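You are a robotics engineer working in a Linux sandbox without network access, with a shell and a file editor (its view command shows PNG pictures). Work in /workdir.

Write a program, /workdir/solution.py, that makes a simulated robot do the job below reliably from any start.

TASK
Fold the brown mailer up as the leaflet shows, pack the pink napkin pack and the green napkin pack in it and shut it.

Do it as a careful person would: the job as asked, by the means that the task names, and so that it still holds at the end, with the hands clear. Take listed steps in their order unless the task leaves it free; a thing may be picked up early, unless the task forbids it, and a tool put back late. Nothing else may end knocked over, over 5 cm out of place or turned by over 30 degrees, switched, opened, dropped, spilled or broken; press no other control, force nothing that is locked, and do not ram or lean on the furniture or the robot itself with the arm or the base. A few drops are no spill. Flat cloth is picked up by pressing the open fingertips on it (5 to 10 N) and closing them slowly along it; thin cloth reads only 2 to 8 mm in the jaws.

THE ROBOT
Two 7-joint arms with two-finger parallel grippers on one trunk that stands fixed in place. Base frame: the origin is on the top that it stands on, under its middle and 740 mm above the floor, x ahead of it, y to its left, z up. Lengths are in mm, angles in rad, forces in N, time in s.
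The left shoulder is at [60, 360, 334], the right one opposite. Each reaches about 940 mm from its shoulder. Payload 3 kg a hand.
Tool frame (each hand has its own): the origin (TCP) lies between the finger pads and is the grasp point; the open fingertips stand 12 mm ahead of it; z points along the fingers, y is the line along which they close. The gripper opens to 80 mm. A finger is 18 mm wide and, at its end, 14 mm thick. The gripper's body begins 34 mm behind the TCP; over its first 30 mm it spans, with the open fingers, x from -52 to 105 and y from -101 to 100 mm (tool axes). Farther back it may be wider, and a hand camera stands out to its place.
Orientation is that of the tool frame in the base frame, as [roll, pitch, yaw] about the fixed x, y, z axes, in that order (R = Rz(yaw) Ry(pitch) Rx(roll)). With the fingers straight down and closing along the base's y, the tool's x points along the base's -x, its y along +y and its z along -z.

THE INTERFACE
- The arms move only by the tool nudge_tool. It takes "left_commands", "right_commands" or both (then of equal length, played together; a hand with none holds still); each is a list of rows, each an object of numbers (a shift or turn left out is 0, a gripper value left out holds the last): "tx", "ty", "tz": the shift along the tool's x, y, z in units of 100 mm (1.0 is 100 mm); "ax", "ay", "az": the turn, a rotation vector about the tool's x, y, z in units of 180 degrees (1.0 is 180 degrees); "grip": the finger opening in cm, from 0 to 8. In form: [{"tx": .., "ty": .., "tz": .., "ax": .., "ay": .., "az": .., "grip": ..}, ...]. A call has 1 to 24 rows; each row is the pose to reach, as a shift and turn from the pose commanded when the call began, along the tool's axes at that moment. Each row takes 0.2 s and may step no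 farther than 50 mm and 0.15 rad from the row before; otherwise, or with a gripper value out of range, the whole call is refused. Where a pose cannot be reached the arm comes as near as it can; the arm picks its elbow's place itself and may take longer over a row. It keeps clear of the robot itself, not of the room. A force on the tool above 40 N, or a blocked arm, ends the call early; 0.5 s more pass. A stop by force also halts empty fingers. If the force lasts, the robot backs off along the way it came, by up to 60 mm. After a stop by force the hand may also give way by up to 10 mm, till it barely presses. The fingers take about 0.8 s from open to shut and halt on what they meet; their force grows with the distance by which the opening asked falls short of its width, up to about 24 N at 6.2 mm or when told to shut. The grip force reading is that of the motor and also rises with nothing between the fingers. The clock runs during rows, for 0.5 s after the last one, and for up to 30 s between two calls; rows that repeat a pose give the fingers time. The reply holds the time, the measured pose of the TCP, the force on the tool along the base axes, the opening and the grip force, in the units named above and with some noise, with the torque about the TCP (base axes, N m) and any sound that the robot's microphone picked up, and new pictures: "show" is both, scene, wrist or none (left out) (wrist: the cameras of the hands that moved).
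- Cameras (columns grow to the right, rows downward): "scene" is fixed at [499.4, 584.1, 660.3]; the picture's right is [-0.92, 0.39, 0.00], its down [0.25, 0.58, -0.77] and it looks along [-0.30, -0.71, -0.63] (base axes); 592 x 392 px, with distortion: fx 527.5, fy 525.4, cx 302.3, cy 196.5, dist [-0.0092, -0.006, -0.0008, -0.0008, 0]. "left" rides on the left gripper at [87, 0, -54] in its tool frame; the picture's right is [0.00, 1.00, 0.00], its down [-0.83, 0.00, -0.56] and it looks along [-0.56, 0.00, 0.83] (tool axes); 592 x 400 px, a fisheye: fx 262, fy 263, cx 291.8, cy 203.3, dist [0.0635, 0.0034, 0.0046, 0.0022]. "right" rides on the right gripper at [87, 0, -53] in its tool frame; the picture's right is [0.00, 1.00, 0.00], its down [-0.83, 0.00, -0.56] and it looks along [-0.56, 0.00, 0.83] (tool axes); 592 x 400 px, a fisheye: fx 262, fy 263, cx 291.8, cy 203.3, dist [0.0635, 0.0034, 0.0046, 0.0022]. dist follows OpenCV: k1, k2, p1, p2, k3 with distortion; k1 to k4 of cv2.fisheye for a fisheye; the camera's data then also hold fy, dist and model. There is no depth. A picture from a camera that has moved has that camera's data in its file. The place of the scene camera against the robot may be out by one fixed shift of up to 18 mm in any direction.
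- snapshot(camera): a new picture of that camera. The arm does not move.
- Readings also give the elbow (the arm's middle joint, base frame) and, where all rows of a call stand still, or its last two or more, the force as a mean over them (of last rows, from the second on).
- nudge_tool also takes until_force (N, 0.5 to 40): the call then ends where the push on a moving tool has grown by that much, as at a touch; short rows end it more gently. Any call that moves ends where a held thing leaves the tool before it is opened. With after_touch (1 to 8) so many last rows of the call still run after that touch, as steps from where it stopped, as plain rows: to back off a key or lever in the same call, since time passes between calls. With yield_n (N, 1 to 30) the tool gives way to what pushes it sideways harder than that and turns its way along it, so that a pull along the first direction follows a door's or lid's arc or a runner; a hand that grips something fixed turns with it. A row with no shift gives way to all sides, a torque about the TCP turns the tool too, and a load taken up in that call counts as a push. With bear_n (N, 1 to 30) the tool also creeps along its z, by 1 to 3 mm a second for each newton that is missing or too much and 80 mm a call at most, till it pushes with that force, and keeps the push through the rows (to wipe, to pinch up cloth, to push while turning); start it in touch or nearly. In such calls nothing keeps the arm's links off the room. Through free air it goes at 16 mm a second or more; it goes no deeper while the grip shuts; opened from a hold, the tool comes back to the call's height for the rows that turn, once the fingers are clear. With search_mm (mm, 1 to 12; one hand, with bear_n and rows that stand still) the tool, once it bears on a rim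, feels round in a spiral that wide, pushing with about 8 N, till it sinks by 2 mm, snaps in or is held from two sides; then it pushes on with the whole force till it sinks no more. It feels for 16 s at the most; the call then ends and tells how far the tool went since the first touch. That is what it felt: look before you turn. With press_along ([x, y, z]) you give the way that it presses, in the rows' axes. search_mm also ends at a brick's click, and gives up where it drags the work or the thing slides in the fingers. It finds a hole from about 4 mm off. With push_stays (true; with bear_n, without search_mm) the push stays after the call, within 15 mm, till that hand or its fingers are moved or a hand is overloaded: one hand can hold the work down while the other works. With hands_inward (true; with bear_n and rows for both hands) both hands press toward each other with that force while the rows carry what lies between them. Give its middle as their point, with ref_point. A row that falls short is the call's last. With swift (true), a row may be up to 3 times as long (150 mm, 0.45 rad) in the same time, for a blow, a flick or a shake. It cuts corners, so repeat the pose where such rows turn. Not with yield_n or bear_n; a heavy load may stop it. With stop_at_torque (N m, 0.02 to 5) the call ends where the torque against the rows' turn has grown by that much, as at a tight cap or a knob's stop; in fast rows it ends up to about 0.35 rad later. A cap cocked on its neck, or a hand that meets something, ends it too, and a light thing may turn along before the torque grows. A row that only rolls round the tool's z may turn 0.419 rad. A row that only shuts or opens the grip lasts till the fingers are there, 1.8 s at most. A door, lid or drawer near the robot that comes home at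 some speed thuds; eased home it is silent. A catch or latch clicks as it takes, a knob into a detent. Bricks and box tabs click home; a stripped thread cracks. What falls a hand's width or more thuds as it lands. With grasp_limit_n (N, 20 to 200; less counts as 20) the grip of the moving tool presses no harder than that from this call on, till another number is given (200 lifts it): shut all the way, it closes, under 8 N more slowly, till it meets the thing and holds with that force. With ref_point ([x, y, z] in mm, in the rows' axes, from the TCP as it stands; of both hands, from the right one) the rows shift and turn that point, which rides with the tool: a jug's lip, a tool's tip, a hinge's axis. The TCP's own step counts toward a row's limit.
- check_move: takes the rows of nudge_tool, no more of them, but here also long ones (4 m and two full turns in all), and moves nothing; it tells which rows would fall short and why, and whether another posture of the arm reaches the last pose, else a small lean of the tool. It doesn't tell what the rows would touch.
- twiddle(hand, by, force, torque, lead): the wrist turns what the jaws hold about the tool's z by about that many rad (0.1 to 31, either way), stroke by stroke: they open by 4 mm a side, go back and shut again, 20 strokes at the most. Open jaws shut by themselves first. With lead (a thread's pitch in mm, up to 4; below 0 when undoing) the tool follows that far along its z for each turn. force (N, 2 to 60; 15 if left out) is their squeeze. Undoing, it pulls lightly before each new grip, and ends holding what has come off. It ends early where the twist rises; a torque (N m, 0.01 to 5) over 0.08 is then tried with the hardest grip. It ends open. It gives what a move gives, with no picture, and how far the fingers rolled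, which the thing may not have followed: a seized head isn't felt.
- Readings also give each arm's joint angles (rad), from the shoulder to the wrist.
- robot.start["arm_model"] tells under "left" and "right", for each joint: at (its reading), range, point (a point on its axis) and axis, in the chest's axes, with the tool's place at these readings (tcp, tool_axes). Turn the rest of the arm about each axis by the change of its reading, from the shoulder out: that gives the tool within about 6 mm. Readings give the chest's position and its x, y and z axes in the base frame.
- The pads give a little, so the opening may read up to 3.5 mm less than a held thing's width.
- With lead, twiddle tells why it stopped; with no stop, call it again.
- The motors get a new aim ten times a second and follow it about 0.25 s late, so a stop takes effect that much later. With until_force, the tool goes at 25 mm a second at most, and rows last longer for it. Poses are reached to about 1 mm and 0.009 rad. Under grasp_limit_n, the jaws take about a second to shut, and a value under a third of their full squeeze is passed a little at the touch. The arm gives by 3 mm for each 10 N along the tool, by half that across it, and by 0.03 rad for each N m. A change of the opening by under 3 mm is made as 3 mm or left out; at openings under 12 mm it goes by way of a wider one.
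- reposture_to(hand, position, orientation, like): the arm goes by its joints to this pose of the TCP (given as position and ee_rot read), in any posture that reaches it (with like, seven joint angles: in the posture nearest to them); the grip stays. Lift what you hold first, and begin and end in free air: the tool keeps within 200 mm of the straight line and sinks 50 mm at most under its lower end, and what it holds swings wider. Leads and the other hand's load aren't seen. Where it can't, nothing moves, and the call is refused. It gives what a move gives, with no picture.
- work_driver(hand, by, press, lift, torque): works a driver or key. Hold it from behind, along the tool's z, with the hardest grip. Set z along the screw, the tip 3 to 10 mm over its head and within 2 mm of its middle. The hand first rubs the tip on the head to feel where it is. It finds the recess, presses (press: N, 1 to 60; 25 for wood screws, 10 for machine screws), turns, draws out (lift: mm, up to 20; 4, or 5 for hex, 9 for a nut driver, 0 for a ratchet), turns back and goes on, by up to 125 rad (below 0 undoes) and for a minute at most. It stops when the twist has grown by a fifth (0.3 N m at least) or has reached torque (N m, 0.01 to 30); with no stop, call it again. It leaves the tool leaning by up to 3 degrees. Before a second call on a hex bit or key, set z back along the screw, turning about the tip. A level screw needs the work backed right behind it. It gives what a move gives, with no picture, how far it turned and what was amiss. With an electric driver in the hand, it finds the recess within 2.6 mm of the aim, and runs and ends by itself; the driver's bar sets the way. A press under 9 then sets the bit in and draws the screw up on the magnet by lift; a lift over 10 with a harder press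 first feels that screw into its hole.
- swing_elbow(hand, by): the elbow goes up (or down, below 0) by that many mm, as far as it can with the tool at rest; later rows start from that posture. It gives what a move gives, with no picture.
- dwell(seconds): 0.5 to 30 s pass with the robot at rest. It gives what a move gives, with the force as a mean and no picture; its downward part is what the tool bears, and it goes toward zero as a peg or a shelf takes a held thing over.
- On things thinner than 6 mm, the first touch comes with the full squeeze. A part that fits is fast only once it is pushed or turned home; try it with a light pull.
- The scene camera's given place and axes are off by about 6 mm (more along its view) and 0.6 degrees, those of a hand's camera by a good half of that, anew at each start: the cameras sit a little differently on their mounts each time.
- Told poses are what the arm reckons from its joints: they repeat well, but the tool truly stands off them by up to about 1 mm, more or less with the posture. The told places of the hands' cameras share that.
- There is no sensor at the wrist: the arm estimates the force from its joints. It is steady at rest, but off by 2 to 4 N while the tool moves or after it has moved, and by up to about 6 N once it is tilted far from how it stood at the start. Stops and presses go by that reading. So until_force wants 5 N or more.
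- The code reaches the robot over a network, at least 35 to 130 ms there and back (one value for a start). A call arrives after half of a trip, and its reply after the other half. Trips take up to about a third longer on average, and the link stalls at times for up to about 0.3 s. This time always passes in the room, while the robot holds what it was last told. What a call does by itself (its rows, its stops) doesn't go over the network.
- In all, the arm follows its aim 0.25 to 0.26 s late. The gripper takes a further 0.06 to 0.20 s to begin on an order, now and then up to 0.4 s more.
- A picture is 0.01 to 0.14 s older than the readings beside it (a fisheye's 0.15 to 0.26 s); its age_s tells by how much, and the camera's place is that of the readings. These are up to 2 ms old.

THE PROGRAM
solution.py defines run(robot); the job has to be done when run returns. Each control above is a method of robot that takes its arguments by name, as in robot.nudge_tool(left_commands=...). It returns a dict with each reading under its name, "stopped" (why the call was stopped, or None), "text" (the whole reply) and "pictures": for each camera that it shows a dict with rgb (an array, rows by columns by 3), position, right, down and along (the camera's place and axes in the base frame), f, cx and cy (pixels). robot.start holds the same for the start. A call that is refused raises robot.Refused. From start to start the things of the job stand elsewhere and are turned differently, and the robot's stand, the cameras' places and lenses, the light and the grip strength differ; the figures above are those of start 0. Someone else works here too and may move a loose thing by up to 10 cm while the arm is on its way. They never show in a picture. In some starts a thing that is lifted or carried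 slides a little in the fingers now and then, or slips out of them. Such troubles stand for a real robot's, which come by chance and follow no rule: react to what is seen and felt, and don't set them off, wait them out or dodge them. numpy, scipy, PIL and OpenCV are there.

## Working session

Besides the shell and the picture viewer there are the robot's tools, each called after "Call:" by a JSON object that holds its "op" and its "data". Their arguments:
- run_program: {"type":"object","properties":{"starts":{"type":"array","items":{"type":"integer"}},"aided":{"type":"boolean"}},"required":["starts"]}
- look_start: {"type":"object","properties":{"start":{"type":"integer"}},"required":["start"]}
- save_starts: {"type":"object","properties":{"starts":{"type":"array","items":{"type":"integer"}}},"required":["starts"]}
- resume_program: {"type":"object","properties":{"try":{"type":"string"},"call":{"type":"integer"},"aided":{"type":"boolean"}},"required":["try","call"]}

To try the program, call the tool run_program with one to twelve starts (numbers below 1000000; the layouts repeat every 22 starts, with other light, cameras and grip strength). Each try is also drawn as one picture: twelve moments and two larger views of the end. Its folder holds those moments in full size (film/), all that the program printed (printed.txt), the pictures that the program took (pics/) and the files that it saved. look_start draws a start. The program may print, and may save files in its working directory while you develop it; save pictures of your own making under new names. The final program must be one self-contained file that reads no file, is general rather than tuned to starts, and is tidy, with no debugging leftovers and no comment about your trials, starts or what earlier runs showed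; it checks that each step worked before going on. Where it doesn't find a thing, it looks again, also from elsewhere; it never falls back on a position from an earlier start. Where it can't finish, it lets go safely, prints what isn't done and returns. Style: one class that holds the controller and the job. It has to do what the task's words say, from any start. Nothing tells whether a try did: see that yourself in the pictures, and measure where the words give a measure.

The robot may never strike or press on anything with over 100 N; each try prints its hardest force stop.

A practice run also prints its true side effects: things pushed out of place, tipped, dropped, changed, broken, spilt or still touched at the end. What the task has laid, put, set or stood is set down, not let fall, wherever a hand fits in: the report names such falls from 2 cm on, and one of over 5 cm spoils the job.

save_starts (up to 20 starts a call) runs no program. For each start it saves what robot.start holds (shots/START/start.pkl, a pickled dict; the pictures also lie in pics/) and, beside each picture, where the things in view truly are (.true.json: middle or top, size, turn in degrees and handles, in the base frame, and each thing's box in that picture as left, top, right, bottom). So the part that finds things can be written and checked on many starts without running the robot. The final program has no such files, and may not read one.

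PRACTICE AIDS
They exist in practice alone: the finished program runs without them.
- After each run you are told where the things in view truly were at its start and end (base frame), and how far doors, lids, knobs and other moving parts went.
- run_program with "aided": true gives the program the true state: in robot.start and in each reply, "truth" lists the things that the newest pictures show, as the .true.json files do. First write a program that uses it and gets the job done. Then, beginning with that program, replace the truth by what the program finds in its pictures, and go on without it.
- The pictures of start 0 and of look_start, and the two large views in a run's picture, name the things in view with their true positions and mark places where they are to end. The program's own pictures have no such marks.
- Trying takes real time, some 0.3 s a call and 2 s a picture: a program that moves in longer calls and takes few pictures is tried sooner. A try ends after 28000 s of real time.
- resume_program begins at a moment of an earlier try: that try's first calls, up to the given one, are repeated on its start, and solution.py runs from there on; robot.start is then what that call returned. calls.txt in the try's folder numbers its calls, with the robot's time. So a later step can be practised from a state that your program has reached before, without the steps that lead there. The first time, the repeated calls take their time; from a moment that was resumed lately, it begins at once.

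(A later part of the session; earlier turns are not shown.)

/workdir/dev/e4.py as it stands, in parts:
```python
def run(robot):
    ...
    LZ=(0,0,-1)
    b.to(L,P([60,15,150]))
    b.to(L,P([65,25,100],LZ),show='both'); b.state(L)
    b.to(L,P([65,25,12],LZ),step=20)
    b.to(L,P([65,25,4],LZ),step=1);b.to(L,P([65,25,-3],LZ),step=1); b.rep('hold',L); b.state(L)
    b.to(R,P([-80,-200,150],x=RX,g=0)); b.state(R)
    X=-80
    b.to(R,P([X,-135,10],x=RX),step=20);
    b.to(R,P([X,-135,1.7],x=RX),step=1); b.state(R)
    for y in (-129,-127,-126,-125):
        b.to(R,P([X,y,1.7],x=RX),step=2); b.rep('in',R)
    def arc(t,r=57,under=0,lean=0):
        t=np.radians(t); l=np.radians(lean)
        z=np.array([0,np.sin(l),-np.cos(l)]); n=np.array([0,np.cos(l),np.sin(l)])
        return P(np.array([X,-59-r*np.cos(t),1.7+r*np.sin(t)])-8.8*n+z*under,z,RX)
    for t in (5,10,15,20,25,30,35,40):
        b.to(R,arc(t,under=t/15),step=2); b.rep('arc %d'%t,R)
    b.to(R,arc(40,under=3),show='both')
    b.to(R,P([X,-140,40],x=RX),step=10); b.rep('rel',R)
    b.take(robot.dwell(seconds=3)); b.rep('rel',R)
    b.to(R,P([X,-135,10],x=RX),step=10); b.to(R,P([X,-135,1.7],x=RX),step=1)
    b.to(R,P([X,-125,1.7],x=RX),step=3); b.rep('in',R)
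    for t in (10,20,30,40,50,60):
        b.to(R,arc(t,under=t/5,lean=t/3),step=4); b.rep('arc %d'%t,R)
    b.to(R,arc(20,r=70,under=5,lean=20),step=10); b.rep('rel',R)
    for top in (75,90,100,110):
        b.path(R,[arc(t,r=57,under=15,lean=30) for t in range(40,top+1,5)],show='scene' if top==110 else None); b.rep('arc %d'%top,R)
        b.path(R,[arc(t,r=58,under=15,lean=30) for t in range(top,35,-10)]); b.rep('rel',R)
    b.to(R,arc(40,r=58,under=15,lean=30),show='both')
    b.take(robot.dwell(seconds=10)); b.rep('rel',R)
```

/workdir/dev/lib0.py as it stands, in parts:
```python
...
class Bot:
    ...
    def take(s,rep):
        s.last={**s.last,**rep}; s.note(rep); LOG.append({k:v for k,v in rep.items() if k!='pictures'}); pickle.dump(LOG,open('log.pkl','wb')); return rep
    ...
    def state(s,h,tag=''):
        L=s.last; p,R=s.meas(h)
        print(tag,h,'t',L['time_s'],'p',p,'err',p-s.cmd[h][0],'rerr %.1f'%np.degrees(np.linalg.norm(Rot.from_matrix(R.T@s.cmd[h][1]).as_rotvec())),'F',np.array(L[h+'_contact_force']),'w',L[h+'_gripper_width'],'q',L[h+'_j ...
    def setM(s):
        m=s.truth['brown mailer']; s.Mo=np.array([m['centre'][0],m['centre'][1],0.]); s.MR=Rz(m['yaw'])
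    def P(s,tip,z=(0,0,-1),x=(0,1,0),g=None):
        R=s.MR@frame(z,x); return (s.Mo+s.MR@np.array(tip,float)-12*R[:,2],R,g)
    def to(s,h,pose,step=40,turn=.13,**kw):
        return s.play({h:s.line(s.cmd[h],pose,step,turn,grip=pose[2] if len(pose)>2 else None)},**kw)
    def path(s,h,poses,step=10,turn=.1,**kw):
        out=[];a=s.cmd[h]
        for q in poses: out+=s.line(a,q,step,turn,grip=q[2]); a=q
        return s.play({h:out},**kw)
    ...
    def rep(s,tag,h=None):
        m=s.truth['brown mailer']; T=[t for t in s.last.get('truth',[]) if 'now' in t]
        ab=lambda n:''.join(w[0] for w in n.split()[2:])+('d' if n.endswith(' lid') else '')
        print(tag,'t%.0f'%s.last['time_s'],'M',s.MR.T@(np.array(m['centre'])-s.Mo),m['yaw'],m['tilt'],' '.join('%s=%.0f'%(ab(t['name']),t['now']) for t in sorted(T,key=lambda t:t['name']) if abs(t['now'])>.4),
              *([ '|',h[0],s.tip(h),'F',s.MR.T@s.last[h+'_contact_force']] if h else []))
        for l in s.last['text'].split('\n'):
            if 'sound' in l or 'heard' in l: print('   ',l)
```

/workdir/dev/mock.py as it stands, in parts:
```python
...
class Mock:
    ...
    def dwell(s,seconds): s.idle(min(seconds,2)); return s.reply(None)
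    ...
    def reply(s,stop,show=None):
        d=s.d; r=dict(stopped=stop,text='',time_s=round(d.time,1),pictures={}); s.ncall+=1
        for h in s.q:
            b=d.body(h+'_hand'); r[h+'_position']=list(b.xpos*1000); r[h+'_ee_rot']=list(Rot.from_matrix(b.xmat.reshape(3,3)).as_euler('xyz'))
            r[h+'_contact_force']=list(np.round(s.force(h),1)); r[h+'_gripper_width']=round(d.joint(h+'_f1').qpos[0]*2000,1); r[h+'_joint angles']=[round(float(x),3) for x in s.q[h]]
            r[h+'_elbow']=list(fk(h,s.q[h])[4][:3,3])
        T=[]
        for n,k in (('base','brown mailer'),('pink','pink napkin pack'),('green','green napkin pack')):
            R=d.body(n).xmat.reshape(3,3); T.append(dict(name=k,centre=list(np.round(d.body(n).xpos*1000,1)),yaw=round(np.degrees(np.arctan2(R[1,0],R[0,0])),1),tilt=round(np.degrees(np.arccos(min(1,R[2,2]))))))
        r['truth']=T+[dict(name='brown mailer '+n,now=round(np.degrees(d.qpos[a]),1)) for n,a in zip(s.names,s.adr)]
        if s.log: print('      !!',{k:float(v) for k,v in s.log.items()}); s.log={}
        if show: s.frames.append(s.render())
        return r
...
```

Call:
{"op": "run_program", "data": {"starts": [18], "aided": true}}

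```text
start 18: the program ran to its end; ended at 90 s after 43 calls; force stops 0; side effects: mailer is still touched; mailer right side is still touched; picture: runs/009_start18/film.png
truly, at the start (base frame, mm): brown mailer middle [273.0, -32.0, 2.0], turned 86.0 degrees; pink napkin pack middle [264.0, -484.0, 8.0], turned -18.0 degrees; brown mailer inside top [269.0, -32.0, 3.0], turned 86.0 degrees; green napkin pack middle [283.0, 312.0, 8.0], turned -13.0 degrees; brown mailer right front ear middle [369.0, 82.0, 2.0], turned to -0.0 degrees (shut 90.0, open 0.0); brown mailer front wall middle [361.0, -38.0, 2.0], turned to 0.0 degrees (shut 90.0, open 0.0); brown mailer left front ear middle [352.0, -159.0, 2.0], turned to -0.0 degrees (shut 90.0, open 0.0); brown mailer right wall top middle [285.0, 128.0, 2.0], turned to 0.0 degrees (shut 90.0, open 0.0); brown mailer right inner wall middle [287.0, 161.0, 2.0], turned to 0.0 degrees (shut 90.0, open 0.0); brown mailer right outer wall middle [282.0, 96.0, 2.0], turned to -0.0 degrees (shut 90.0, open 0.0); brown mailer left inner wall middle [260.0, -225.0, 2.0], turned to 0.0 degrees (shut 90.0, open 0.0); brown mailer left wall top middle [262.0, -193.0, 2.0], turned to 0.0 degrees (shut 90.0, open 0.0); brown mailer left outer wall middle [264.0, -160.0, 2.0], turned to -0.0 degrees (shut 90.0, open 0.0)
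truly, at the end (base frame, mm): brown mailer middle [273.0, -33.0, 2.0], turned 86.0 degrees; pink napkin pack middle [264.0, -484.0, 8.0], turned -18.0 degrees; brown mailer inside top [269.0, -33.0, 3.0], turned 86.0 degrees; green napkin pack middle [283.0, 312.0, 8.0], turned -13.0 degrees; brown mailer left front ear middle [350.0, -161.0, 2.0], turned to -0.0 degrees (shut 90.0, open 0.0); brown mailer right outer wall middle [283.0, 94.0, 2.0], turned to 0.0 degrees (shut 90.0, open 0.0); brown mailer right back ear middle [195.0, 94.0, 2.0], turned to 0.0 degrees (shut 90.0, open 0.0); brown mailer front wall middle [361.0, -40.0, 2.0], turned to 0.4 degrees (shut 90.0, open 0.0); brown mailer back wall middle [184.0, -26.0, 2.0], turned to 0.0 degrees (shut 90.0, open 0.0); brown mailer right wall top middle [285.0, 127.0, 2.0], turned to 0.0 degrees (shut 90.0, open 0.0); brown mailer left outer wall middle [263.0, -161.0, 2.0], turned to 0.0 degrees (shut 90.0, open 0.0); brown mailer right front ear middle [369.0, 81.0, 2.0], turned to 0.0 degrees (shut 90.0, open 0.0); brown mailer right inner wall middle [288.0, 159.0, 2.0], turned to -0.0 degrees (shut 90.0, open 0.0); brown mailer left wall top middle [260.0, -194.0, 2.0], turned to -0.0 degrees (shut 90.0, open 0.0); brown mailer right lid wing middle [105.0, 89.0, 2.0], turned to 0.0 degrees (shut 90.0, open 0.0); brown mailer left inner wall middle [258.0, -226.0, 2.0], turned to -0.0 degrees (shut 90.0, open 0.0)
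truly, parts that move: brown mailer right front ear turns from 90 (shut) to 0 (open) degrees: -0 at the start, -0 to -0 on the way, 0 at the end; brown mailer front wall turns from 90 (shut) to 0 (open) degrees: 0 at the start, 0 to 4.5 on the way, 0.4 at the end; brown mailer left front ear turns from 90 (shut) to 0 (open) degrees: -0 at the start, -0 to -0 on the way, -0 at the end; brown mailer right wall top turns from 90 (shut) to 0 (open) degrees: 0 at the start, 0 to 0 on the way, 0 at the end; brown mailer right inner wall turns from 90 (shut) to 0 (open) degrees: 0 at the start, 0 to 0 on the way, -0 at the end; brown mailer right outer wall turns from 90 (shut) to 0 (open) degrees: -0 at the start, -0 to -0 on the way, 0 at the end; brown mailer left inner wall turns from 90 (shut) to 0 (open) degrees: 0 at the start, 0 to 0 on the way, -0 at the end; brown mailer left wall top turns from 90 (shut) to 0 (open) degrees: 0 at the start, 0 to 0 on the way, -0 at the end
r [ -79.3 -128.7    2. ] F [-0.7 -0.8  0.6]
in t23 M [0. 0. 2.] 86.0 0  | r [ -79.4 -127.3    2. ] F [ 0.3 -0.5  0.6]
in t24 M [0. 0. 2.] 86.0 0  | r [ -79.4 -127.3    2.1] F [-0.1 -2.8  0.4]
in t24 M [-1.  -0.1  2. ] 86.0 0 fw=0 | r [ -80.3 -126.5    2.7] F [ 0.5 -4.2 -1.7]
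arc 5 t26 M [-1.  -0.1  2. ] 86.0 0 fw=4 | r [ -80.4 -126.     6.8] F [-1.3 -5.4 -1.5]
arc 10 t27 M [-1.  -0.1  2. ] 86.0 0  | r [ -80.1 -124.4   11.9] F [-0.7  1.8 -1.4]
arc 15 t28 M [-1.  -0.1  2. ] 86.0 0  | r [ -79.8 -123.    15.7] F [ 0.6  0.7 -3.2]
arc 20 t29 M [-1.  -0.1  2. ] 86.0 0  | r [ -80.  -120.8   20.2] F [ 0.8 -0.  -2.6]
arc 25 t30 M [-1.  -0.1  2. ] 86.0 0  | r [ -79.7 -119.7   24.4] F [-0.9  1.1 -2.8]
arc 30 t32 M [-1.  -0.1  2. ] 86.0 0  | r [ -80.1 -117.1   28.3] F [ 0.3  0.5 -2.4]
arc 35 t33 M [-1.  -0.1  2. ] 86.0 0  | r [ -80.3 -114.5   32.1] F [-0.8 -0.9 -2. ]
arc 40 t34 M [-1.  -0.1  2. ] 86.0 0  | r [ -79.8 -111.1   36.2] F [-2.2  1.3 -1.4]
rel t36 M [-1.  -0.1  2. ] 86.0 0  | r [ -80.3 -139.6   40.7] F [-0.9  1.8 -2.3]
rel t40 M [-1.  -0.1  2. ] 86.0 0  | r [ -80.3 -139.6   40.8] F [-0.9  1.9 -2.3]
in t45 M [-1.  -0.1  2. ] 86.0 0  | r [ -79.9 -126.2    2.7] F [-2.1 -4.3 -0.8]
arc 10 t46 M [-1.  -0.1  2. ] 85.0 0  | r [ -79.4 -123.5    9.8] F [ 0.1 -0.3 -3. ]
arc 20 t48 M [-1.  -0.1  2. ] 85.0 0  | r [ -79.8 -120.5   17.5] F [ 0.3  0.7 -0.6]
arc 30 t48 M [-1.  -0.1  2. ] 85.0 0  | r [ -79.6 -115.8   23.5] F [-0.9  0.5 -1.2]
arc 40 t50 M [-1.  -0.1  2. ] 85.0 0  | r [ -79.5 -109.5   28.9] F [ 0.  -0.1 -0.6]
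arc 50 t51 M [-1.  -0.1  2. ] 85.0 0  | r [ -80.1 -101.2   34.1] F [ 0.9  0.3 -0.1]
arc 60 t52 M [-1.  -0.1  2. ] 85.0 0  | r [-79.6 -91.3  37.3] F [-0.4  0.5 -1.9]
rel t54 M [-1.  -0.1  2. ] 85.0 0  | r [ -79.9 -131.4   18.4] F [-0.5  3.5  1.2]
arc 75 t57 M [-1.  -0.1  2. ] 85.0 0  | r [-79.5 -74.3  39.9] F [ 0.4 -1.2 -1. ]
rel t59 M [-1.  -0.1  2. ] 85.0 0  | r [-79.6 -99.7  26.1] F [ 0.2  1.5 -1.2]
arc 90 t62 M [-1.  -0.1  2. ] 85.0 0  | r [-79.8 -59.1  41.6] F [-0.5 -0.4 -0.6]
rel t64 M [-1.  -0.1  2. ] 85.0 0  | r [ -80.3 -104.    22.6] F [-0.6  3.6  2.3]
arc 100 t68 M [-1.  -0.1  2. ] 85.0 0  | r [-80.4 -49.3  41.3] F [ 0.5 -1.2 -1.4]
rel t71 M [-1.  -0.1  2. ] 86.0 0  | r [ -80.2 -103.2   21.6] F [1.  0.1 2.2]
arc 110 t75 M [-1.  -0.1  2. ] 86.0 0  | r [-80.1 -39.3  38.7] F [-0.5  0.3  1.9]
rel t78 M [-1.  -0.1  2. ] 86.0 0  | r [ -80.3 -102.9   22.1] F [-0.7  3.9  1. ]
rel t90 M [-1.  -0.1  2. ] 86.0 0  | r [ -80.3 -102.9   22.2] F [-0.6  3.9  0.9]
```

```bash
cd /workdir/dev; head -8 ../runs/009_start18/printed.txt; python3 - <<'E'
s=open('e4.py').read()
a=s.index("    b.to(R,P([X,-135,1.7]")
s=s[:a]+'''    b.to(R,P([X,-132,3],x=RX),step=1.5); b.to(R,P([X,-132,0.3],x=RX),step=.4); b.state(R)
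    for y in (-127,-125,-124):
        b.to(R,P([X,y,0.3],x=RX),step=2); b.rep('in',R)
    def arc(t,r=56,under=0,lean=0):
        t=np.radians(t); l=np.radians(lean)
        z=np.array([0,np.sin(l),-np.cos(l)]); n=np.array([0,np.cos(l),np.sin(l)])
        return P(np.array([X,-59-r*np.cos(t),.3+r*np.sin(t)])-8.8*n+z*under,z,RX)
    for t in (3,6,9,12,15,20,25,30,35,40):
        b.to(R,arc(t,under=t/15),step=2); b.rep('arc %d'%t,R)
    if b.truth['brown mailer front wall']['now']<20: return
    b.to(R,arc(40,under=3),show='both')
    b.to(R,P([X,-140,40],x=RX),step=10); b.rep('rel',R)
    b.take(robot.dwell(seconds=3)); b.rep('rel',R)
    b.to(R,P([X,-132,5],x=RX),step=5); b.to(R,P([X,-132,.3],x=RX),step=.5)
    b.to(R,P([X,-124,.3],x=RX),step=3); b.rep('in',R)
'''+s[s.index("    for t in (10,20,30,40,50,60)"):]
open('e4.py','w').write(s)
E
cat lib0.py e4.py > ../solution.py
```

```text
 left t 3.6 p [252.8  34.3 111.9] err [ 0.2 -0.3 -0.1] rerr 0.2 F [0.9 1.  0. ] w 80.1 q [0.583, -0.007, 0.454, 2.793, 0.009, 0.358, 0.96]
hold t10 M [0. 0. 2.] 86.0 0  | l [65.  24.1  3.2] F [ 6.4  2.7 23.5]
 left t 9.8 p [253.5  34.5  15.2] err [ 0.9 -0.1  6.2] rerr 0.0 F [-2.2  6.6 23.5] w 79.8 q [0.815, 0.367, 0.103, 2.709, -0.497, 0.077, 1.339]
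 right t 15.4 p [ 466.8 -126.   162.5] err [-0.1 -0.2  0.5] rerr 0.1 F [ 0.4 -0.5  0.6] w 0.0 q [0.356, 0.061, 0.166, 2.498, -0.019, 0.585, -2.536]
 right t 20.1 p [ 402.3 -121.4   13.7] err [ 0.2 -0.2  0. ] rerr 0.2 F [-2.7  0.4 -1.4] w 0.0 q [0.487, 0.408, 0.073, 2.608, -0.222, 0.131, -2.295]
in t22 M [0. 0. 2.] 86.0 0  | r [ -79.3 -128.7    2. ] F [-0.7 -0.8  0.6]
in t23 M [0. 0. 2.] 86.0 0  | r [ -79.4 -127.3    2. ] F [ 0.3 -0.5  0.6]
in t24 M [0. 0. 2.] 86.0 0  | r [ -79.4 -127.3    2.1] F [-0.1 -2.8  0.4]
```

Call:
{"op": "run_program", "data": {"starts": [18], "aided": true}}

```text
start 18: the program ran to its end; ended at 36 s after 22 calls; force stops 0; side effects: mailer is still touched; mailer right side is still touched; picture: runs/010_start18/film.png
truly, at the start (base frame, mm): brown mailer middle [273.0, -32.0, 2.0], turned 86.0 degrees; pink napkin pack middle [264.0, -484.0, 8.0], turned -18.0 degrees; brown mailer inside top [269.0, -32.0, 3.0], turned 86.0 degrees; green napkin pack middle [283.0, 312.0, 8.0], turned -13.0 degrees; brown mailer right front ear middle [369.0, 82.0, 2.0], turned to -0.0 degrees (shut 90.0, open 0.0); brown mailer front wall middle [361.0, -38.0, 2.0], turned to 0.0 degrees (shut 90.0, open 0.0); brown mailer left front ear middle [352.0, -159.0, 2.0], turned to -0.0 degrees (shut 90.0, open 0.0); brown mailer right wall top middle [285.0, 128.0, 2.0], turned to 0.0 degrees (shut 90.0, open 0.0); brown mailer right inner wall middle [287.0, 161.0, 2.0], turned to 0.0 degrees (shut 90.0, open 0.0); brown mailer right outer wall middle [282.0, 96.0, 2.0], turned to -0.0 degrees (shut 90.0, open 0.0); brown mailer left inner wall middle [260.0, -225.0, 2.0], turned to 0.0 degrees (shut 90.0, open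 0.0); brown mailer left wall top middle [262.0, -193.0, 2.0], turned to 0.0 degrees (shut 90.0, open 0.0); brown mailer left outer wall middle [264.0, -160.0, 2.0], turned to -0.0 degrees (shut 90.0, open 0.0)
truly, at the end (base frame, mm): brown mailer middle [272.0, -33.0, 2.0], turned 85.0 degrees; pink napkin pack middle [264.0, -484.0, 8.0], turned -18.0 degrees; brown mailer inside top [268.0, -33.0, 3.0], turned 85.0 degrees; green napkin pack middle [283.0, 312.0, 8.0], turned -13.0 degrees; brown mailer left front ear middle [349.0, -161.0, 2.0], turned to 0.0 degrees (shut 90.0, open 0.0); brown mailer right outer wall middle [283.0, 95.0, 2.0], turned to 0.0 degrees (shut 90.0, open 0.0); brown mailer right back ear middle [195.0, 95.0, 2.0], turned to 0.0 degrees (shut 90.0, open 0.0); brown mailer back wall middle [184.0, -26.0, 2.0], turned to 0.0 degrees (shut 90.0, open 0.0); brown mailer front wall middle [360.0, -40.0, 2.0], turned to 0.2 degrees (shut 90.0, open 0.0); brown mailer right wall top middle [285.0, 127.0, 2.0], turned to 0.0 degrees (shut 90.0, open 0.0); brown mailer right front ear middle [369.0, 81.0, 2.0], turned to 0.0 degrees (shut 90.0, open 0.0); brown mailer left outer wall middle [262.0, -161.0, 2.0], turned to 0.0 degrees (shut 90.0, open 0.0); brown mailer right inner wall middle [288.0, 159.0, 2.0], turned to -0.0 degrees (shut 90.0, open 0.0); brown mailer left wall top middle [259.0, -193.0, 2.0], turned to -0.0 degrees (shut 90.0, open 0.0); brown mailer right lid wing middle [105.0, 90.0, 2.0], turned to 0.0 degrees (shut 90.0, open 0.0); brown mailer lid middle [97.0, -19.0, 2.0], turned to -0.0 degrees (shut 90.0, open 0.0)
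truly, parts that move: brown mailer right front ear turns from 90 (shut) to 0 (open) degrees: -0 at the start, -0 to -0 on the way, 0 at the end; brown mailer front wall turns from 90 (shut) to 0 (open) degrees: 0 at the start, 0 to 5.6 on the way, 0.2 at the end; brown mailer left front ear turns from 90 (shut) to 0 (open) degrees: -0 at the start, -0 to -0 on the way, 0 at the end; brown mailer right wall top turns from 90 (shut) to 0 (open) degrees: 0 at the start, 0 to 0 on the way, 0 at the end; brown mailer right inner wall turns from 90 (shut) to 0 (open) degrees: 0 at the start, 0 to 0 on the way, -0 at the end; brown mailer right outer wall turns from 90 (shut) to 0 (open) degrees: -0 at the start, -0 to -0 on the way, 0 at the end; brown mailer left inner wall turns from 90 (shut) to 0 (open) degrees: 0 at the start, 0 to 0 on the way, 0 at the end; brown mailer left wall top turns from 90 (shut) to 0 (open) degrees: 0 at the start, 0 to 0 on the way, -0 at the end
 left t 3.6 p [252.3  34.7 111.8] err [-0.3  0.1 -0.2] rerr 0.3 F [0.9 1.2 0.2] w 80.1 q [0.585, -0.009, 0.454, 2.794, 0.01, 0.36, 0.962]
hold t10 M [0. 0. 2.] 86.0 0  | l [64.5 24.5  3.4] F [ 5.8  1.5 22.5]
 left t 9.9 p [253.1  34.1  15.4] err [ 0.5 -0.5  6.4] rerr 0.1 F [-1.1  5.9 22.5] w 79.8 q [0.819, 0.367, 0.101, 2.709, -0.496, 0.075, 1.34]
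 right t 15.4 p [ 467.2 -125.6  162.7] err [0.3 0.2 0.7] rerr 0.0 F [ 0.3 -0.7  0.6] w 0.0 q [0.356, 0.061, 0.166, 2.498, -0.019, 0.585, -2.536]
 right t 21.6 p [ 399.4 -121.1   12.9] err [ 0.3 -0.1  0.6] rerr 0.2 F [-1.2 -0.7  2.3] w 0.0 q [0.496, 0.408, 0.07, 2.615, -0.222, 0.122, -2.288]
in t23 M [0. 0. 2.] 86.0 0  | r [ -79.9 -127.3    0.9] F [ 0.4 -3.3  0.4]
in t24 M [-1.  -0.1  2. ] 86.0 0  | r [ -80.3 -126.8    1.2] F [-2.  -6.5  0. ]
in t25 M [-1.  -0.1  2. ] 86.0 0  | r [ -80.8 -126.3    1. ] F [-4.5 -8.   1.7]
arc 3 t26 M [-1.1  0.9  2. ] 85.0 0 fw=2 | r [ -79.9 -125.5    3.9] F [-0.6 -4.6 -3. ]
arc 6 t27 M [-1.1  0.9  2. ] 85.0 0 fw=4 | r [ -79.8 -125.4    6.3] F [-0.6 -4.2 -3.2]
arc 9 t28 M [-1.1  0.9  2. ] 85.0 0 fw=6 | r [ -79.9 -124.8    8.5] F [-0.7 -4.3 -3.4]
arc 12 t29 M [-1.1  0.9  2. ] 85.0 0  | r [ -79.1 -122.6   11.7] F [-0.8 -0.4 -1. ]
arc 15 t30 M [-1.1  0.9  2. ] 85.0 0  | r [ -80.  -121.9   14.5] F [ 0.9 -0.2 -2. ]
arc 20 t31 M [-1.1  0.9  2. ] 85.0 0  | r [ -80.1 -120.5   18.5] F [-1.4  1.8 -0.3]
arc 25 t32 M [-1.1  0.9  2. ] 85.0 0  | r [ -79.6 -118.5   22.6] F [ 0.8  0.7 -2.6]
arc 30 t34 M [-1.1  0.9  2. ] 85.0 0  | r [ -80.  -115.9   27.2] F [-0.1  0.8 -0.6]
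arc 35 t35 M [-1.1  0.9  2. ] 85.0 0  | r [ -80.4 -113.1   30.5] F [ 1.3 -0.2 -2.6]
arc 40 t36 M [-1.1  0.9  2. ] 85.0 0  | r [ -80.2 -110.9   33.9] F [-0.1 -1.8 -2.2]
```

```bash
cd /workdir/dev; cat > e5.py <<'E'
def run(robot):
    b=Bot(robot); b.setM(); P=b.P
    L,R='left','right'
    RX=(0,-1,0); X=-40
    def pinch(phi,w,press=4.,g=None,yc=-39.5):
        f=np.radians(phi); z=np.array([0,-np.sin(f),-np.cos(f)]); out=np.array([0,-np.cos(f),np.sin(f)])
        return P(np.array([X,yc,3-press])+out*(14+w/2),z,(1,0,0),w if g is None else g)
    b.to(L,P([220,-200,220]))
    b.to(R,pinch(0,76,-100)); b.to(R,pinch(0,76,-8),step=20); b.state(R)
    b.to(R,pinch(-2,76,-2),step=2); b.to(R,pinch(-2,76,4),step=.7); b.rep('down',R)
    b.to(R,pinch(-1.5,70,4)); b.to(R,pinch(-1.5,64,4,g=60),step=1,show='both'); b.rep('squeeze',R); print(b.last['right_gripper_width'],b.last['right_grip_force'])
    for t in (5,10,20,30,45):
        a=np.radians(t); u,v=19.5+58.5*np.cos(a),58.5*np.sin(a)
        w=np.hypot(u,v)-14
        b.to(R,pinch(np.degrees(np.arctan2(v,u))-2,w,4,g=60 if t<25 else 56),turn=.05); b.rep('arc %d'%t,R); print(b.last['right_gripper_width'],b.last['right_grip_force'])
    b.to(R,pinch(32,76,4),step=3,show='both'); b.rep('rel',R)
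    b.take(robot.dwell(seconds=3)); b.rep('rel',R)
    b.to(R,pinch(0,76,-60),step=10); b.rep('rel',R)
    X=-80
    b.to(R,P([X,-200,150],x=(1,0,0),g=0)); b.to(R,P([X,-200,150],x=RX,g=0))
    b.to(L,P([65,25,150])); b.to(L,P([65,25,10]),step=20); b.to(L,P([65,25,-2]),step=1); b.rep('hold',L)
    def arc(t,r=57,under=0,lean=0):
        t=np.radians(t); l=np.radians(lean)
        z=np.array([0,np.sin(l),-np.cos(l)]); n=np.array([0,np.cos(l),np.sin(l)])
        return P(np.array([X,-59-r*np.cos(t),1.7+r*np.sin(t)])-8.8*n+z*under,z,RX)
    b.to(R,P([X,-135,12],x=RX),step=20); b.to(R,P([X,-135,3],x=RX),step=2)
    if b.truth['brown mailer front wall']['now']<5: return
    for t in (10,20,30,40,50,60):
        b.to(R,arc(t,under=t/4+2,lean=t/3),step=4); b.rep('arc %d'%t,R)
    b.to(R,arc(20,r=70,under=5,lean=20),step=10); b.rep('rel',R)
    for top in (70,80,90,100,110):
        b.path(R,[arc(t,r=57,under=15,lean=30) for t in range(40,top+1,10)],step=12,show='scene' if top==110 else None); b.rep('arc %d'%top,R)
        b.path(R,[arc(t,r=58,under=15,lean=30) for t in range(top-10,35,-10)],step=12); b.rep('rel',R)
    b.to(R,arc(40,r=58,under=15,lean=30),show='both')
    b.take(robot.dwell(seconds=10)); b.rep('rel',R)
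E
sed -i "s/r\[h+'_elbow'\]=/r[h+'_grip_force']=round(-d.actuator(h+'_f1').force[0],1); r[h+'_elbow']=/" mock.py
cat lib0.py e5.py > ../solution.py; python3 mock.py 18 | head -32
```

```text
      !! {'right q7': 2.07}
 right t 5.7 p [361.5 -78.3  23. ] err [ 0. -0. -0.] rerr 0.0 F [ 0. -0.  0.] w 76.0 q [-1.605, -0.487, 2.548, 2.553, 0.999, 0.316, 1.664]
down t9 M [0.  0.  1.5] 86.0 0  | r [-40.  -91.5   1.7] F [-0.   0.5 14.9]
squeeze t11 M [0.  0.9 1.5] 86.0 0  | r [-40.  -86.3   1.8] F [-0.1 -5.9 13.1]
60.5 1.8
arc 5 t12 M [0.1 1.2 1.5] 86.0 0 fw=4 | r [-40.  -86.    3.7] F [-0.1 -4.9 11. ]
60.4 1.7
arc 10 t13 M [0.1 1.4 1.5] 86.0 0 fw=9 | r [-40.  -85.5   6.6] F [-0.1 -4.3 10.9]
60.3 1.2
arc 20 t14 M [0.1 1.6 1.5] 86.0 0 fw=18 lfe=-1 rfe=-1 | r [-40.  -84.1  12.3] F [-0.1 -4.2 10.9]
59.8 -0.8
      !! {'right q3': 2.86}
arc 30 t15 M [0.3 3.3 1.5] 86.0 0  | r [-40.  -81.4  17.3] F [-0.1 -2.   9.1]
55.4 -2.5
      !! {'right q3': 2.86}
arc 45 t17 M [0.4 3.5 1.5] 86.0 0  | r [-40.  -76.7  24.8] F [-0.1 -4.8 10.9]
54.8 -4.9
      !! {'right q3': 2.84}
rel t18 M [0.4 5.3 1.5] 85.8 0  | r [-40.  -81.7  29.6] F [-0.   5.  10.8]
rel t20 M [0.4 5.2 1.5] 85.8 0  | r [-40.  -82.1  29.6] F [ 0.   2.8 11.4]
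rel t21 M [0.3 5.  1.5] 85.8 0  | r [-40.  -91.5  63. ] F [0. 0. 0.]
      !! {'right q7': 2.08, 'right_l3_0|post2': -35.0, 'right_l4_0|post2': -66.0, 'right short': 508.0, 'left_l5_2|right_l5_2': 2.0, 'right_l5_0|post2': -63.0}
      !! {'left_l5_2|right_l6_0': -55.0, 'right_l5_0|post2': -63.0, 'left_l5_2|right_l5_2': -44.0, 'left_palm|right_l7_0': -44.0, 'left_cam|right_l7_0': -27.0, 'left_l6_0|right_l6_0': -94.0, 'left_l7_0|right_l6_0': -37.0, 'left_l7_0|right_l7_0': -35.0, 'left_palm|right_l6_0': 3.0, 'left_stalk|right_l6_0': 8.0, 'left_stalk|right_l7_0': -32.0, 'left_f-1|right_l7_0': 9.0, 'left_l6_0|right_l5_2': -77.0, 'left_block|right_l7_0': -20.0, 'left_l5_2|right_l5_1': -18.0, 'left_l5_2|right_l5_0': -4.0, 'left_l6_0|right_l5_1': -9.0, 'left_l7_0|right_l5_2': 4.0}
      !! {'left_palm|right_l7_0': -10.0, 'left_block|right_l7_0': 5.0, 'left_stalk|right_l7_0': 8.0, 'left_l5_2|right_l5_0': -9.0, 'left_l5_2|right_l5_1': -36.0, 'left_l5_2|right_l5_2': -24.0, 'left_l5_2|right_l6_0': -26.0, 'left_l6_0|right_l5_1': -9.0, 'left_l6_0|right_l5_2': -87.0, 'left_l6_0|right_l6_0': -94.0, 'left_l6_0|right_l7_0': -90.0, 'left_l7_0|right_l6_0': 0.0, 'left_l7_0|right_l7_0': -55.0, 'right_l5_0|post2': -63.0, 'left_l5_1|right_l5_0': -2.0, 'left_l5_1|right_l5_1': -47.0, 'left_l5_1|right_l5_2': -54.0, 'left_l5_1|right_l6_0': 10.0, 'left_l5_0|right_l5_1': -8.0, 'left_l5_0|right_l5_2': -49.0, 'left_l5_2|right_l7_0': 9.0}
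      !! {'left_l5_0|right_l5_1': -3.0, 'left_l5_0|right_l5_2': -61.0, 'left_l5_1|right_l5_1': -27.0, 'left_l5_1|right_l5_2': -55.0, 'left_l5_2|right_l7_0': 10.0, 'left_l6_0|right_l5_2': 7.0, 'left_l6_0|right_l6_0': -13.0, 'left_l6_0|right_l7_0': -69.0, 'right_l5_0|post2': -63.0, 'left_l5_0|right_l6_0': 7.0}
hold t33 M [0.3 5.  1.5] 85.8 0 riw=-1 rwt=1 | l [65. 25.  3.] F [ 0.   0.  16.4]
      !! {'right short': 517.0, 'right q7': 2.08, 'left_l5_0|right_l5_2': -57.0, 'left_l5_0|right_l6_0': 6.0, 'left_l5_1|right_l5_1': -5.0, 'left_l5_1|right_l5_2': -59.0, 'left_l5_2|right_l7_0': -8.0, 'left_l6_0|right_l6_0': -30.0, 'left_l6_0|right_l7_0': -85.0, 'right_l5_0|post2': -55.0, 'left_l5_2|right_l5_2': 1.0, 'left_l5_0|right_l5_1': 4.0, 'left_l6_0|right_l5_2': 7.0, 'right_l4_0|post2': 2.0, 'right q3': 2.86}
      !! {'right short': 130.0, 'right q3': 2.86}
real 8.197400331497192
```

```bash
cd /workdir/dev; sed -i 's/z,(1,0,0),w if/z,(-1,0,0),w if/; s/x=(1,0,0),g=0/x=(-1,0,0),g=0/; s/g=60),step=1/g=58),step=1/; s/g=60 if t<25 else 56/g=58 if t<25 else 54/' e5.py; cat lib0.py e5.py > ../solution.py; python3 mock.py 18 | head -40|cut -c1-200
```

```text
 right t 5.5 p [361.5 -78.3  23. ] err [ 0. -0. -0.] rerr 0.0 F [-0. -0.  0.] w 76.0 q [0.532, 0.376, 0.143, 2.626, -0.352, 0.153, -0.487]
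down t9 M [0.  0.  1.5] 86.0 0  | r [-40.  -91.5   1.7] F [-0.   0.5 14.9]
squeeze t11 M [0.2 1.6 1.5] 86.0 0  | r [-40.  -86.4   1.9] F [-0.1 -6.2 13.3]
58.8 3.3
arc 5 t12 M [0.2 1.9 1.5] 86.0 0 fw=4 | r [-40.  -86.    3.7] F [-0.1 -5.  11. ]
58.7 2.9
arc 10 t13 M [0.3 2.1 1.5] 85.9 0 fw=8 | r [-40.  -85.6   6.6] F [-0.1 -4.5 10.8]
58.6 2.2
arc 20 t14 M [0.2 2.4 1.5] 85.9 0 fw=18 lfe=-1 rfe=-1 | r [-40.  -84.1  12.2] F [-0.1 -4.3 10.5]
58.0 0.1
arc 30 t15 M [0.5 4.4 1.5] 85.9 0  | r [-40.  -81.5  17. ] F [-0.1 -2.1  8.1]
53.4 -2.5
      !! {'right_l3_0|post2': 10.0}
arc 45 t16 M [0.5 4.9 1.5] 85.9 0  | r [-40.  -76.5  24.4] F [-0.1 -3.3  8.8]
53.0 -3.8
rel t18 M [0.5 7.  1.5] 85.7 0  | r [-40.  -81.7  29.6] F [-0.   5.  10.8]
rel t20 M [0.5 6.9 1.5] 85.7 0  | r [-40.  -82.1  29.6] F [ 0.   2.7 11.4]
rel t21 M [0.5 6.8 1.5] 85.7 0  | r [-40.  -91.5  63. ] F [0. 0. 0.]
hold t32 M [0.5 6.8 1.5] 85.7 0 riw=-1 rwt=1 | l [65. 25.  3.] F [ 0.   0.  16.4]
real 7.7605369091033936
```

```bash
cd /workdir/dev; sed -i 's/g=58 if t<25 else 54/g=58 if t<15 else 54 if t<25 else 50/; s/,w,4,g=/,w,6,g=/' e5.py; cat lib0.py e5.py > ../solution.py; python3 mock.py 18 | head -22|cut -c1-200
```

```text
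 right t 5.5 p [361.5 -78.3  23. ] err [ 0. -0. -0.] rerr 0.0 F [-0. -0.  0.] w 76.0 q [0.532, 0.376, 0.143, 2.626, -0.352, 0.153, -0.487]
down t9 M [0.  0.  1.5] 86.0 0  | r [-40.  -91.5   1.7] F [-0.   0.5 14.9]
squeeze t11 M [0.2 1.6 1.5] 86.0 0  | r [-40.  -86.4   1.9] F [-0.1 -6.2 13.3]
58.8 3.3
arc 5 t12 M [0.2 1.8 1.5] 85.9 0 fw=3 | r [-40.  -86.1   3.4] F [-0.1 -6.3 16.5]
58.8 3.0
arc 10 t13 M [0.3 2.  1.5] 85.9 0 fw=8 | r [-40.  -85.7   6.3] F [-0.1 -6.2 16.4]
58.6 2.4
arc 20 t14 M [0.2 2.5 1.5] 85.9 0 fw=17 lfe=-1 rfe=-1 | r [-40.  -84.5  12. ] F [-0.1 -8.2 16.8]
57.2 12.3
arc 30 t15 M [0.6 5.9 1.5] 85.9 0  | r [-40.  -81.4  16.1] F [-0.1 -2.8 12.2]
49.1 -3.5
      !! {'right_l3_0|post2': 9.0}
arc 45 t16 M [0.6 6.7 1.5] 85.9 0  | r [-40.  -76.3  23.2] F [ 0.  -3.  11.9]
48.8 -4.5
STOP stopped (right hand): force 41 N
rel t17 M [ 0.8 13.8  1.5] 85.5 0  | r [-40.  -77.   29.4] F [-0.  -2.2  6. ]
rel t19 M [ 0.8 13.8  1.5] 85.5 0  | r [-40.  -76.8  29.4] F [-0.  -1.2  5.7]
rel t20 M [ 0.8 13.8  1.5] 85.5 0  | r [-40.  -91.4  61.7] F [0. 0. 0.]
hold t32 M [ 0.8 13.8  1.5] 85.5 0 riw=-1 rwt=1 | l [65. 25.  3.] F [ 0.   0.  16.4]
real 7.789762496948242
```

Call:
{"op": "run_program", "data": {"starts": [18], "aided": true}}

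```text
start 18: the program ran to its end; ended at 42 s after 22 calls; force stops 3, the hardest at 40 N; side effects: mailer is still touched; mailer right side is still touched; picture: runs/011_start18/film.png
truly, at the start (base frame, mm): brown mailer middle [273.0, -32.0, 2.0], turned 86.0 degrees; pink napkin pack middle [264.0, -484.0, 8.0], turned -18.0 degrees; brown mailer inside top [269.0, -32.0, 3.0], turned 86.0 degrees; green napkin pack middle [283.0, 312.0, 8.0], turned -13.0 degrees; brown mailer right front ear middle [369.0, 82.0, 2.0], turned to -0.0 degrees (shut 90.0, open 0.0); brown mailer front wall middle [361.0, -38.0, 2.0], turned to 0.0 degrees (shut 90.0, open 0.0); brown mailer left front ear middle [352.0, -159.0, 2.0], turned to -0.0 degrees (shut 90.0, open 0.0); brown mailer right wall top middle [285.0, 128.0, 2.0], turned to 0.0 degrees (shut 90.0, open 0.0); brown mailer right inner wall middle [287.0, 161.0, 2.0], turned to 0.0 degrees (shut 90.0, open 0.0); brown mailer right outer wall middle [282.0, 96.0, 2.0], turned to -0.0 degrees (shut 90.0, open 0.0); brown mailer left inner wall middle [260.0, -225.0, 2.0], turned to 0.0 degrees (shut 90.0, open 0.0); brown mailer left wall top middle [262.0, -193.0, 2.0], turned to 0.0 degrees (shut 90.0, open 0.0); brown mailer left outer wall middle [264.0, -160.0, 2.0], turned to -0.0 degrees (shut 90.0, open 0.0)
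truly, at the end (base frame, mm): brown mailer middle [266.0, -31.0, 2.0], turned 85.0 degrees; pink napkin pack middle [264.0, -484.0, 8.0], turned -18.0 degrees; green napkin pack middle [283.0, 312.0, 8.0], turned -13.0 degrees; brown mailer right outer wall middle [276.0, 97.0, 2.0], turned to 0.0 degrees (shut 90.0, open 0.0); brown mailer left front ear middle [343.0, -158.0, 2.0], turned to 0.0 degrees (shut 90.0, open 0.0); brown mailer back wall middle [177.0, -24.0, 2.0], turned to 0.0 degrees (shut 90.0, open 0.0); brown mailer front wall middle [354.0, -38.0, 2.0], turned to 0.7 degrees (shut 90.0, open 0.0); brown mailer right wall top middle [279.0, 130.0, 2.0], turned to 0.0 degrees (shut 90.0, open 0.0); brown mailer right front ear middle [362.0, 83.0, 2.0], turned to 0.2 degrees (shut 90.0, open 0.0); brown mailer right inner wall middle [281.0, 162.0, 2.0], turned to 0.0 degrees (shut 90.0, open 0.0); brown mailer left outer wall middle [256.0, -158.0, 2.0], turned to 0.3 degrees (shut 90.0, open 0.0); brown mailer left wall top middle [253.0, -191.0, 2.0], turned to -0.0 degrees (shut 90.0, open 0.0); brown mailer right lid wing middle [98.0, 92.0, 2.0], turned to 0.2 degrees (shut 90.0, open 0.0); brown mailer lid middle [91.0, -17.0, 2.0], turned to 0.0 degrees (shut 90.0, open 0.0); brown mailer left inner wall middle [250.0, -223.0, 2.0], turned to -0.0 degrees (shut 90.0, open 0.0); brown mailer left lid wing middle [81.0, -125.0, 2.0], turned to 0.0 degrees (shut 90.0, open 0.0)
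truly, parts that move: brown mailer right front ear turns from 90 (shut) to 0 (open) degrees: -0 at the start, -0 to 0.2 on the way, 0.2 at the end; brown mailer front wall turns from 90 (shut) to 0 (open) degrees: 0 at the start, 0 to 2.9 on the way, 0.7 at the end; brown mailer left front ear turns from 90 (shut) to 0 (open) degrees: -0 at the start, -0 to -0 on the way, 0 at the end; brown mailer right wall top turns from 90 (shut) to 0 (open) degrees: 0 at the start, -0.1 to 0 on the way, 0 at the end; brown mailer right inner wall turns from 90 (shut) to 0 (open) degrees: 0 at the start, 0 to 0 on the way, 0 at the end; brown mailer right outer wall turns from 90 (shut) to 0 (open) degrees: -0 at the start, -0 to 0.4 on the way, 0 at the end; brown mailer left inner wall turns from 90 (shut) to 0 (open) degrees: 0 at the start, 0 to 0 on the way, -0 at the end; brown mailer left wall top turns from 90 (shut) to 0 (open) degrees: 0 at the start, 0 to 0 on the way, -0 at the end
 right t 6.2 p [361.5 -78.8  23.5] err [ 0.  -0.5  0.5] rerr 0.2 F [-0.7 -1.5  2.8] w 75.9 q [0.539, 0.375, 0.136, 2.628, -0.342, 0.148, -0.494]
down t10 M [0. 0. 2.] 86.0 0  | r [-39.9 -91.7   2.3] F [-2.7  4.2 14.7]
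STOP stopped in row 2 (right hand): the force on the tool passed its limit at 40 N (the readings are from after the stop); the commanded pose is now the measured one
squeeze t12 M [-0.1  1.   2. ] 86.0 0  | r [-39.3 -88.9   2.7] F [-0.9  1.   3.9]
65.3 0.1
arc 5 t13 M [0. 0. 2.] 86.0 0 fw=3 | r [-38.9 -87.7   4.4] F [-1.9 -4.9 12.2]
59.8 3.8
arc 10 t14 M [-0.1  1.   2. ] 86.0 0 fw=0 | r [-39.  -85.9   6.7] F [ 0.7 -1.1 11. ]
57.7 0.1
STOP stopped in row 2 (right hand): the force on the tool passed its limit at 40 N (the readings are from after the stop); the commanded pose is now the measured one
arc 20 t15 M [-0.1  1.   2. ] 86.0 0 fw=0 | r [-39.3 -84.5   7.1] F [-0.2 -0.7  1.3]
53.6 0.0
arc 30 t17 M [0. 0. 2.] 86.0 0 fw=0 | r [-39.5 -81.6  16.3] F [-3.6  2.   8.7]
49.1 0.0
arc 45 t19 M [0. 0. 2.] 86.0 0 fw=0 | r [-39.2 -77.5  23. ] F [-1.6 -2.8  8.9]
48.6 0.1
STOP stopped in row 2 (right hand): the force on the tool passed its limit at 40 N (the readings are from after the stop); the commanded pose is now the measured one
rel t20 M [1.6 5.1 2. ] 86.0 0 fw=1 low=1 | r [-38.4 -77.8  27.9] F [0.5 3.2 5.5]
rel t24 M [1.7 4.1 2. ] 86.0 0 fw=1 low=0 | r [-38.9 -78.5  25.1] F [-0.7  3.8  3.4]
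rel t25 M [0.5 7.1 2. ] 85.0 0 fw=1 | r [-40.4 -91.6  59.5] F [ 0.1  0.4 -1.1]
hold t38 M [0.5 7.1 2. ] 85.0 0 fw=1 | l [65.5 24.4  3.6] F [ 3.9  1.8 19. ]
```

```bash
cd /workdir/dev; cat > e6.py <<'E'
def run(robot):
    b=Bot(robot); b.setM(); P=b.P
    L,R='left','right'
    RX=(0,-1,0); X=-70
    b.to(R,P([X,-330,150],x=RX,g=0))
    b.to(L,P([40,25,150])); b.to(L,P([40,25,9]),step=20); b.to(L,P([40,25,0]),step=1,show='both'); b.rep('hold',L)
    b.to(L,P([40,-30,0]),step=8); b.rep('drag',L)
    b.to(L,P([40,-90,0]),step=15); b.rep('drag',L)
    b.setM()
    def arc(t,r=57,under=0,lean=0):
        t=np.radians(t); l=np.radians(lean)
        z=np.array([0,np.sin(l),-np.cos(l)]); n=np.array([0,np.cos(l),np.sin(l)])
        return P(np.array([X,-59-r*np.cos(t),1.7+r*np.sin(t)])-8.8*n+z*under,z,RX)
    def F(tag):
        b.take(robot.dwell(seconds=.5)); b.rep(tag,R)
    b.to(R,arc(-10,r=90,lean=55,under=12));b.to(R,arc(-10,r=59,lean=55,under=12),step=10,show='both'); F('under')
    for top in (5,10,20,30,45):
        b.path(R,[arc(t,r=59,under=12,lean=55) for t in np.linspace(0,top,3)],step=8); F('arc %d'%top)
        b.path(R,[arc(t,r=59,under=12,lean=55) for t in np.linspace(top,-5,3)],step=10); F('rel')
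    b.to(R,arc(20,r=70,under=10,lean=45),step=10)
    for top in (60,75,90,100,110):
        b.path(R,[arc(t,r=57,under=15,lean=35) for t in np.linspace(30,top,5)],step=12,show='scene' if top==110 else None); F('arc %d'%top)
        b.path(R,[arc(t,r=58,under=15,lean=35) for t in np.linspace(top,20,5)],step=12); F('rel')
    b.to(R,arc(20,r=70,under=15,lean=30),show='both')
    b.take(robot.dwell(seconds=10)); b.rep('rel',R)
    b.take(robot.dwell(seconds=10)); b.rep('rel',R)
E
cat lib0.py e6.py > ../solution.py; python3 mock.py 18 |cut -c1-200
```

```text
hold t12 M [0.  0.  1.5] 86.0 0  | l [40. 25.  3.] F [0.  0.  9.8]
drag t14 M [ -0.4 -40.2   1.5] 85.2 0  | l [ 40.  -29.3   3. ] F [-0.   4.6  9.9]
drag t16 M [ -0.6 -87.2   1.5] 84.0 0  | l [ 40.  -89.3   3. ] F [-0.   4.6  9.9]
under t20 M [ 0.  -0.2  1.5] 84.0 0  | r [ -70.  -112.3  -22.6] F [0. 0. 0.]
arc 5 t22 M [ 0.  -0.2  1.5] 84.0 0 fw=7 | r [ -70.  -113.1   -7.3] F [-0.1 -0.3 -0.2]
rel t23 M [ 0.  -0.2  1.5] 84.0 0  | r [ -70.  -113.   -17.5] F [0. 0. 0.]
arc 10 t25 M [0.  0.  1.5] 83.9 0 fw=12 lfe=-1 rfe=-1 | r [ -70.  -112.4   -2.2] F [-0.1 -0.3 -0.2]
rel t26 M [0.1 0.1 1.5] 83.9 0  | r [ -70.  -113.   -17.5] F [0. 0. 0.]
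arc 20 t28 M [0.1 0.4 1.5] 83.9 0 fw=22 lfe=-1 rfe=-1 | r [ -70.  -109.7    7.7] F [-0.1 -0.3 -0.4]
rel t30 M [0.1 0.4 1.5] 83.9 0  | r [ -70.  -113.   -17.5] F [0. 0. 0.]
arc 30 t32 M [0.1 0.7 1.5] 83.8 0 fw=31 lfe=-1 rfe=-1 | r [ -70.  -105.3   17. ] F [ 0.  -0.3 -0.5]
rel t34 M [0.2 1.  1.5] 83.8 0 fw=5 | r [ -70.  -113.   -17.5] F [0. 0. 0.]
arc 45 t37 M [0.4 1.9 1.5] 83.7 0 fw=47 lfe=-1 rfe=-1 | r [-70.  -96.   29.2] F [ 0.  -0.3 -0.7]
rel t39 M [0.4 2.2 1.5] 83.6 0 fw=21 lfe=-1 rfe=-1 | r [ -70.  -113.   -17.5] F [0. 0. 0.]
arc 60 t43 M [0.4 2.5 1.5] 83.6 0 fw=60 | r [-70.  -86.3  33.7] F [ 0.1 -0.8 -0.2]
rel t45 M [0.4 2.7 1.5] 83.5 0 fw=34 lfe=-1 rfe=-1 | r [ -70.  -112.1    4.2] F [0. 0. 0.]
arc 75 t47 M [0.4 2.7 1.5] 83.5 0 fw=79 | r [-70.  -72.5  39.4] F [ 0.1 -0.7 -0.2]
rel t49 M [0.5 2.7 1.5] 83.5 0 fw=53 lfe=-0 rfe=-0 | r [ -70.  -112.1    4.2] F [0. 0. 0.]
arc 90 t52 M [0.5 2.8 1.5] 83.5 0 fw=98 | r [-70.  -57.8  41.4] F [-0.  -0.7  0. ]
      !! {'left_block|right_palm': 11.0}
rel t55 M [0.5 2.8 1.5] 83.5 0 fw=73 | r [ -70.  -112.1    4.2] F [0. 0. 0.]
      !! {'left_block|right_palm': 4.0}
arc 100 t58 M [0.5 3.  1.5] 83.4 0 fw=110 | r [-70.  -47.9  40.6] F [-0.  -0.7  0.2]
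      !! {'left_palm|right_block': 12.0, 'left_block|right_palm': 2.0}
rel t61 M [0.5 3.  1.5] 83.4 0 fw=85 | r [ -70.  -112.1    4.2] F [0. 0. 0.]
      !! {'left_block|right_palm': -3.0, 'left_l6_0|right_l5_2': 2.0, 'left_palm|right_block': 7.0, 'left_palm|right_f-1': 11.0, 'left_l7_0|right_palm': 11.0}
arc 110 t63 M [0.7 4.  1.5] 83.0 0 fw=120 lfe=-2 rfe=-2 | r [-70.  -38.6  38.2] F [-0.1 -2.   0.5]
      !! {'left_palm|right_block': 5.0, 'left_palm|right_f-1': 8.0, 'left_block|right_palm': -6.0, 'left_l6_0|right_l5_2': 1.0, 'left_l7_0|right_palm': 9.0}
rel t66 M [0.7 3.9 1.5] 83.0 0 fw=120 lfe=-2 rfe=-2 | r [ -70.  -112.1    4.2] F [0. 0. 0.]
rel t69 M [0.7 3.8 1.5] 83.0 0 fw=120 lfe=-2 rfe=-2 | r [ -70.  -124.9    8.3] F [0. 0. 0.]
rel t71 M [0.6 3.8 1.5] 83.0 0 fw=120 lfe=-2 rfe=-2 | r [ -70.  -124.9    8.3] F [0. 0. 0.]
real 17.40127944946289
```

```bash
cd /workdir/dev; python3 - <<'E'
s=open('e6.py').read()
s=s.replace("    b.setM()\n    def arc","    b.to(L,P([40,-90,12]),step=5); b.setM(); b.to(L,P([65,25,9])); b.to(L,P([65,25,-1]),step=1); b.rep('hold',L)\n    def arc").replace("X=-70","X=-80")
open('e6.py','w').write(s)
E
cat lib0.py e6.py > ../solution.py; python3 mock.py 18 |cut -c1-200 | grep -E '!!|STOP'
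```

```text
(no output)
```

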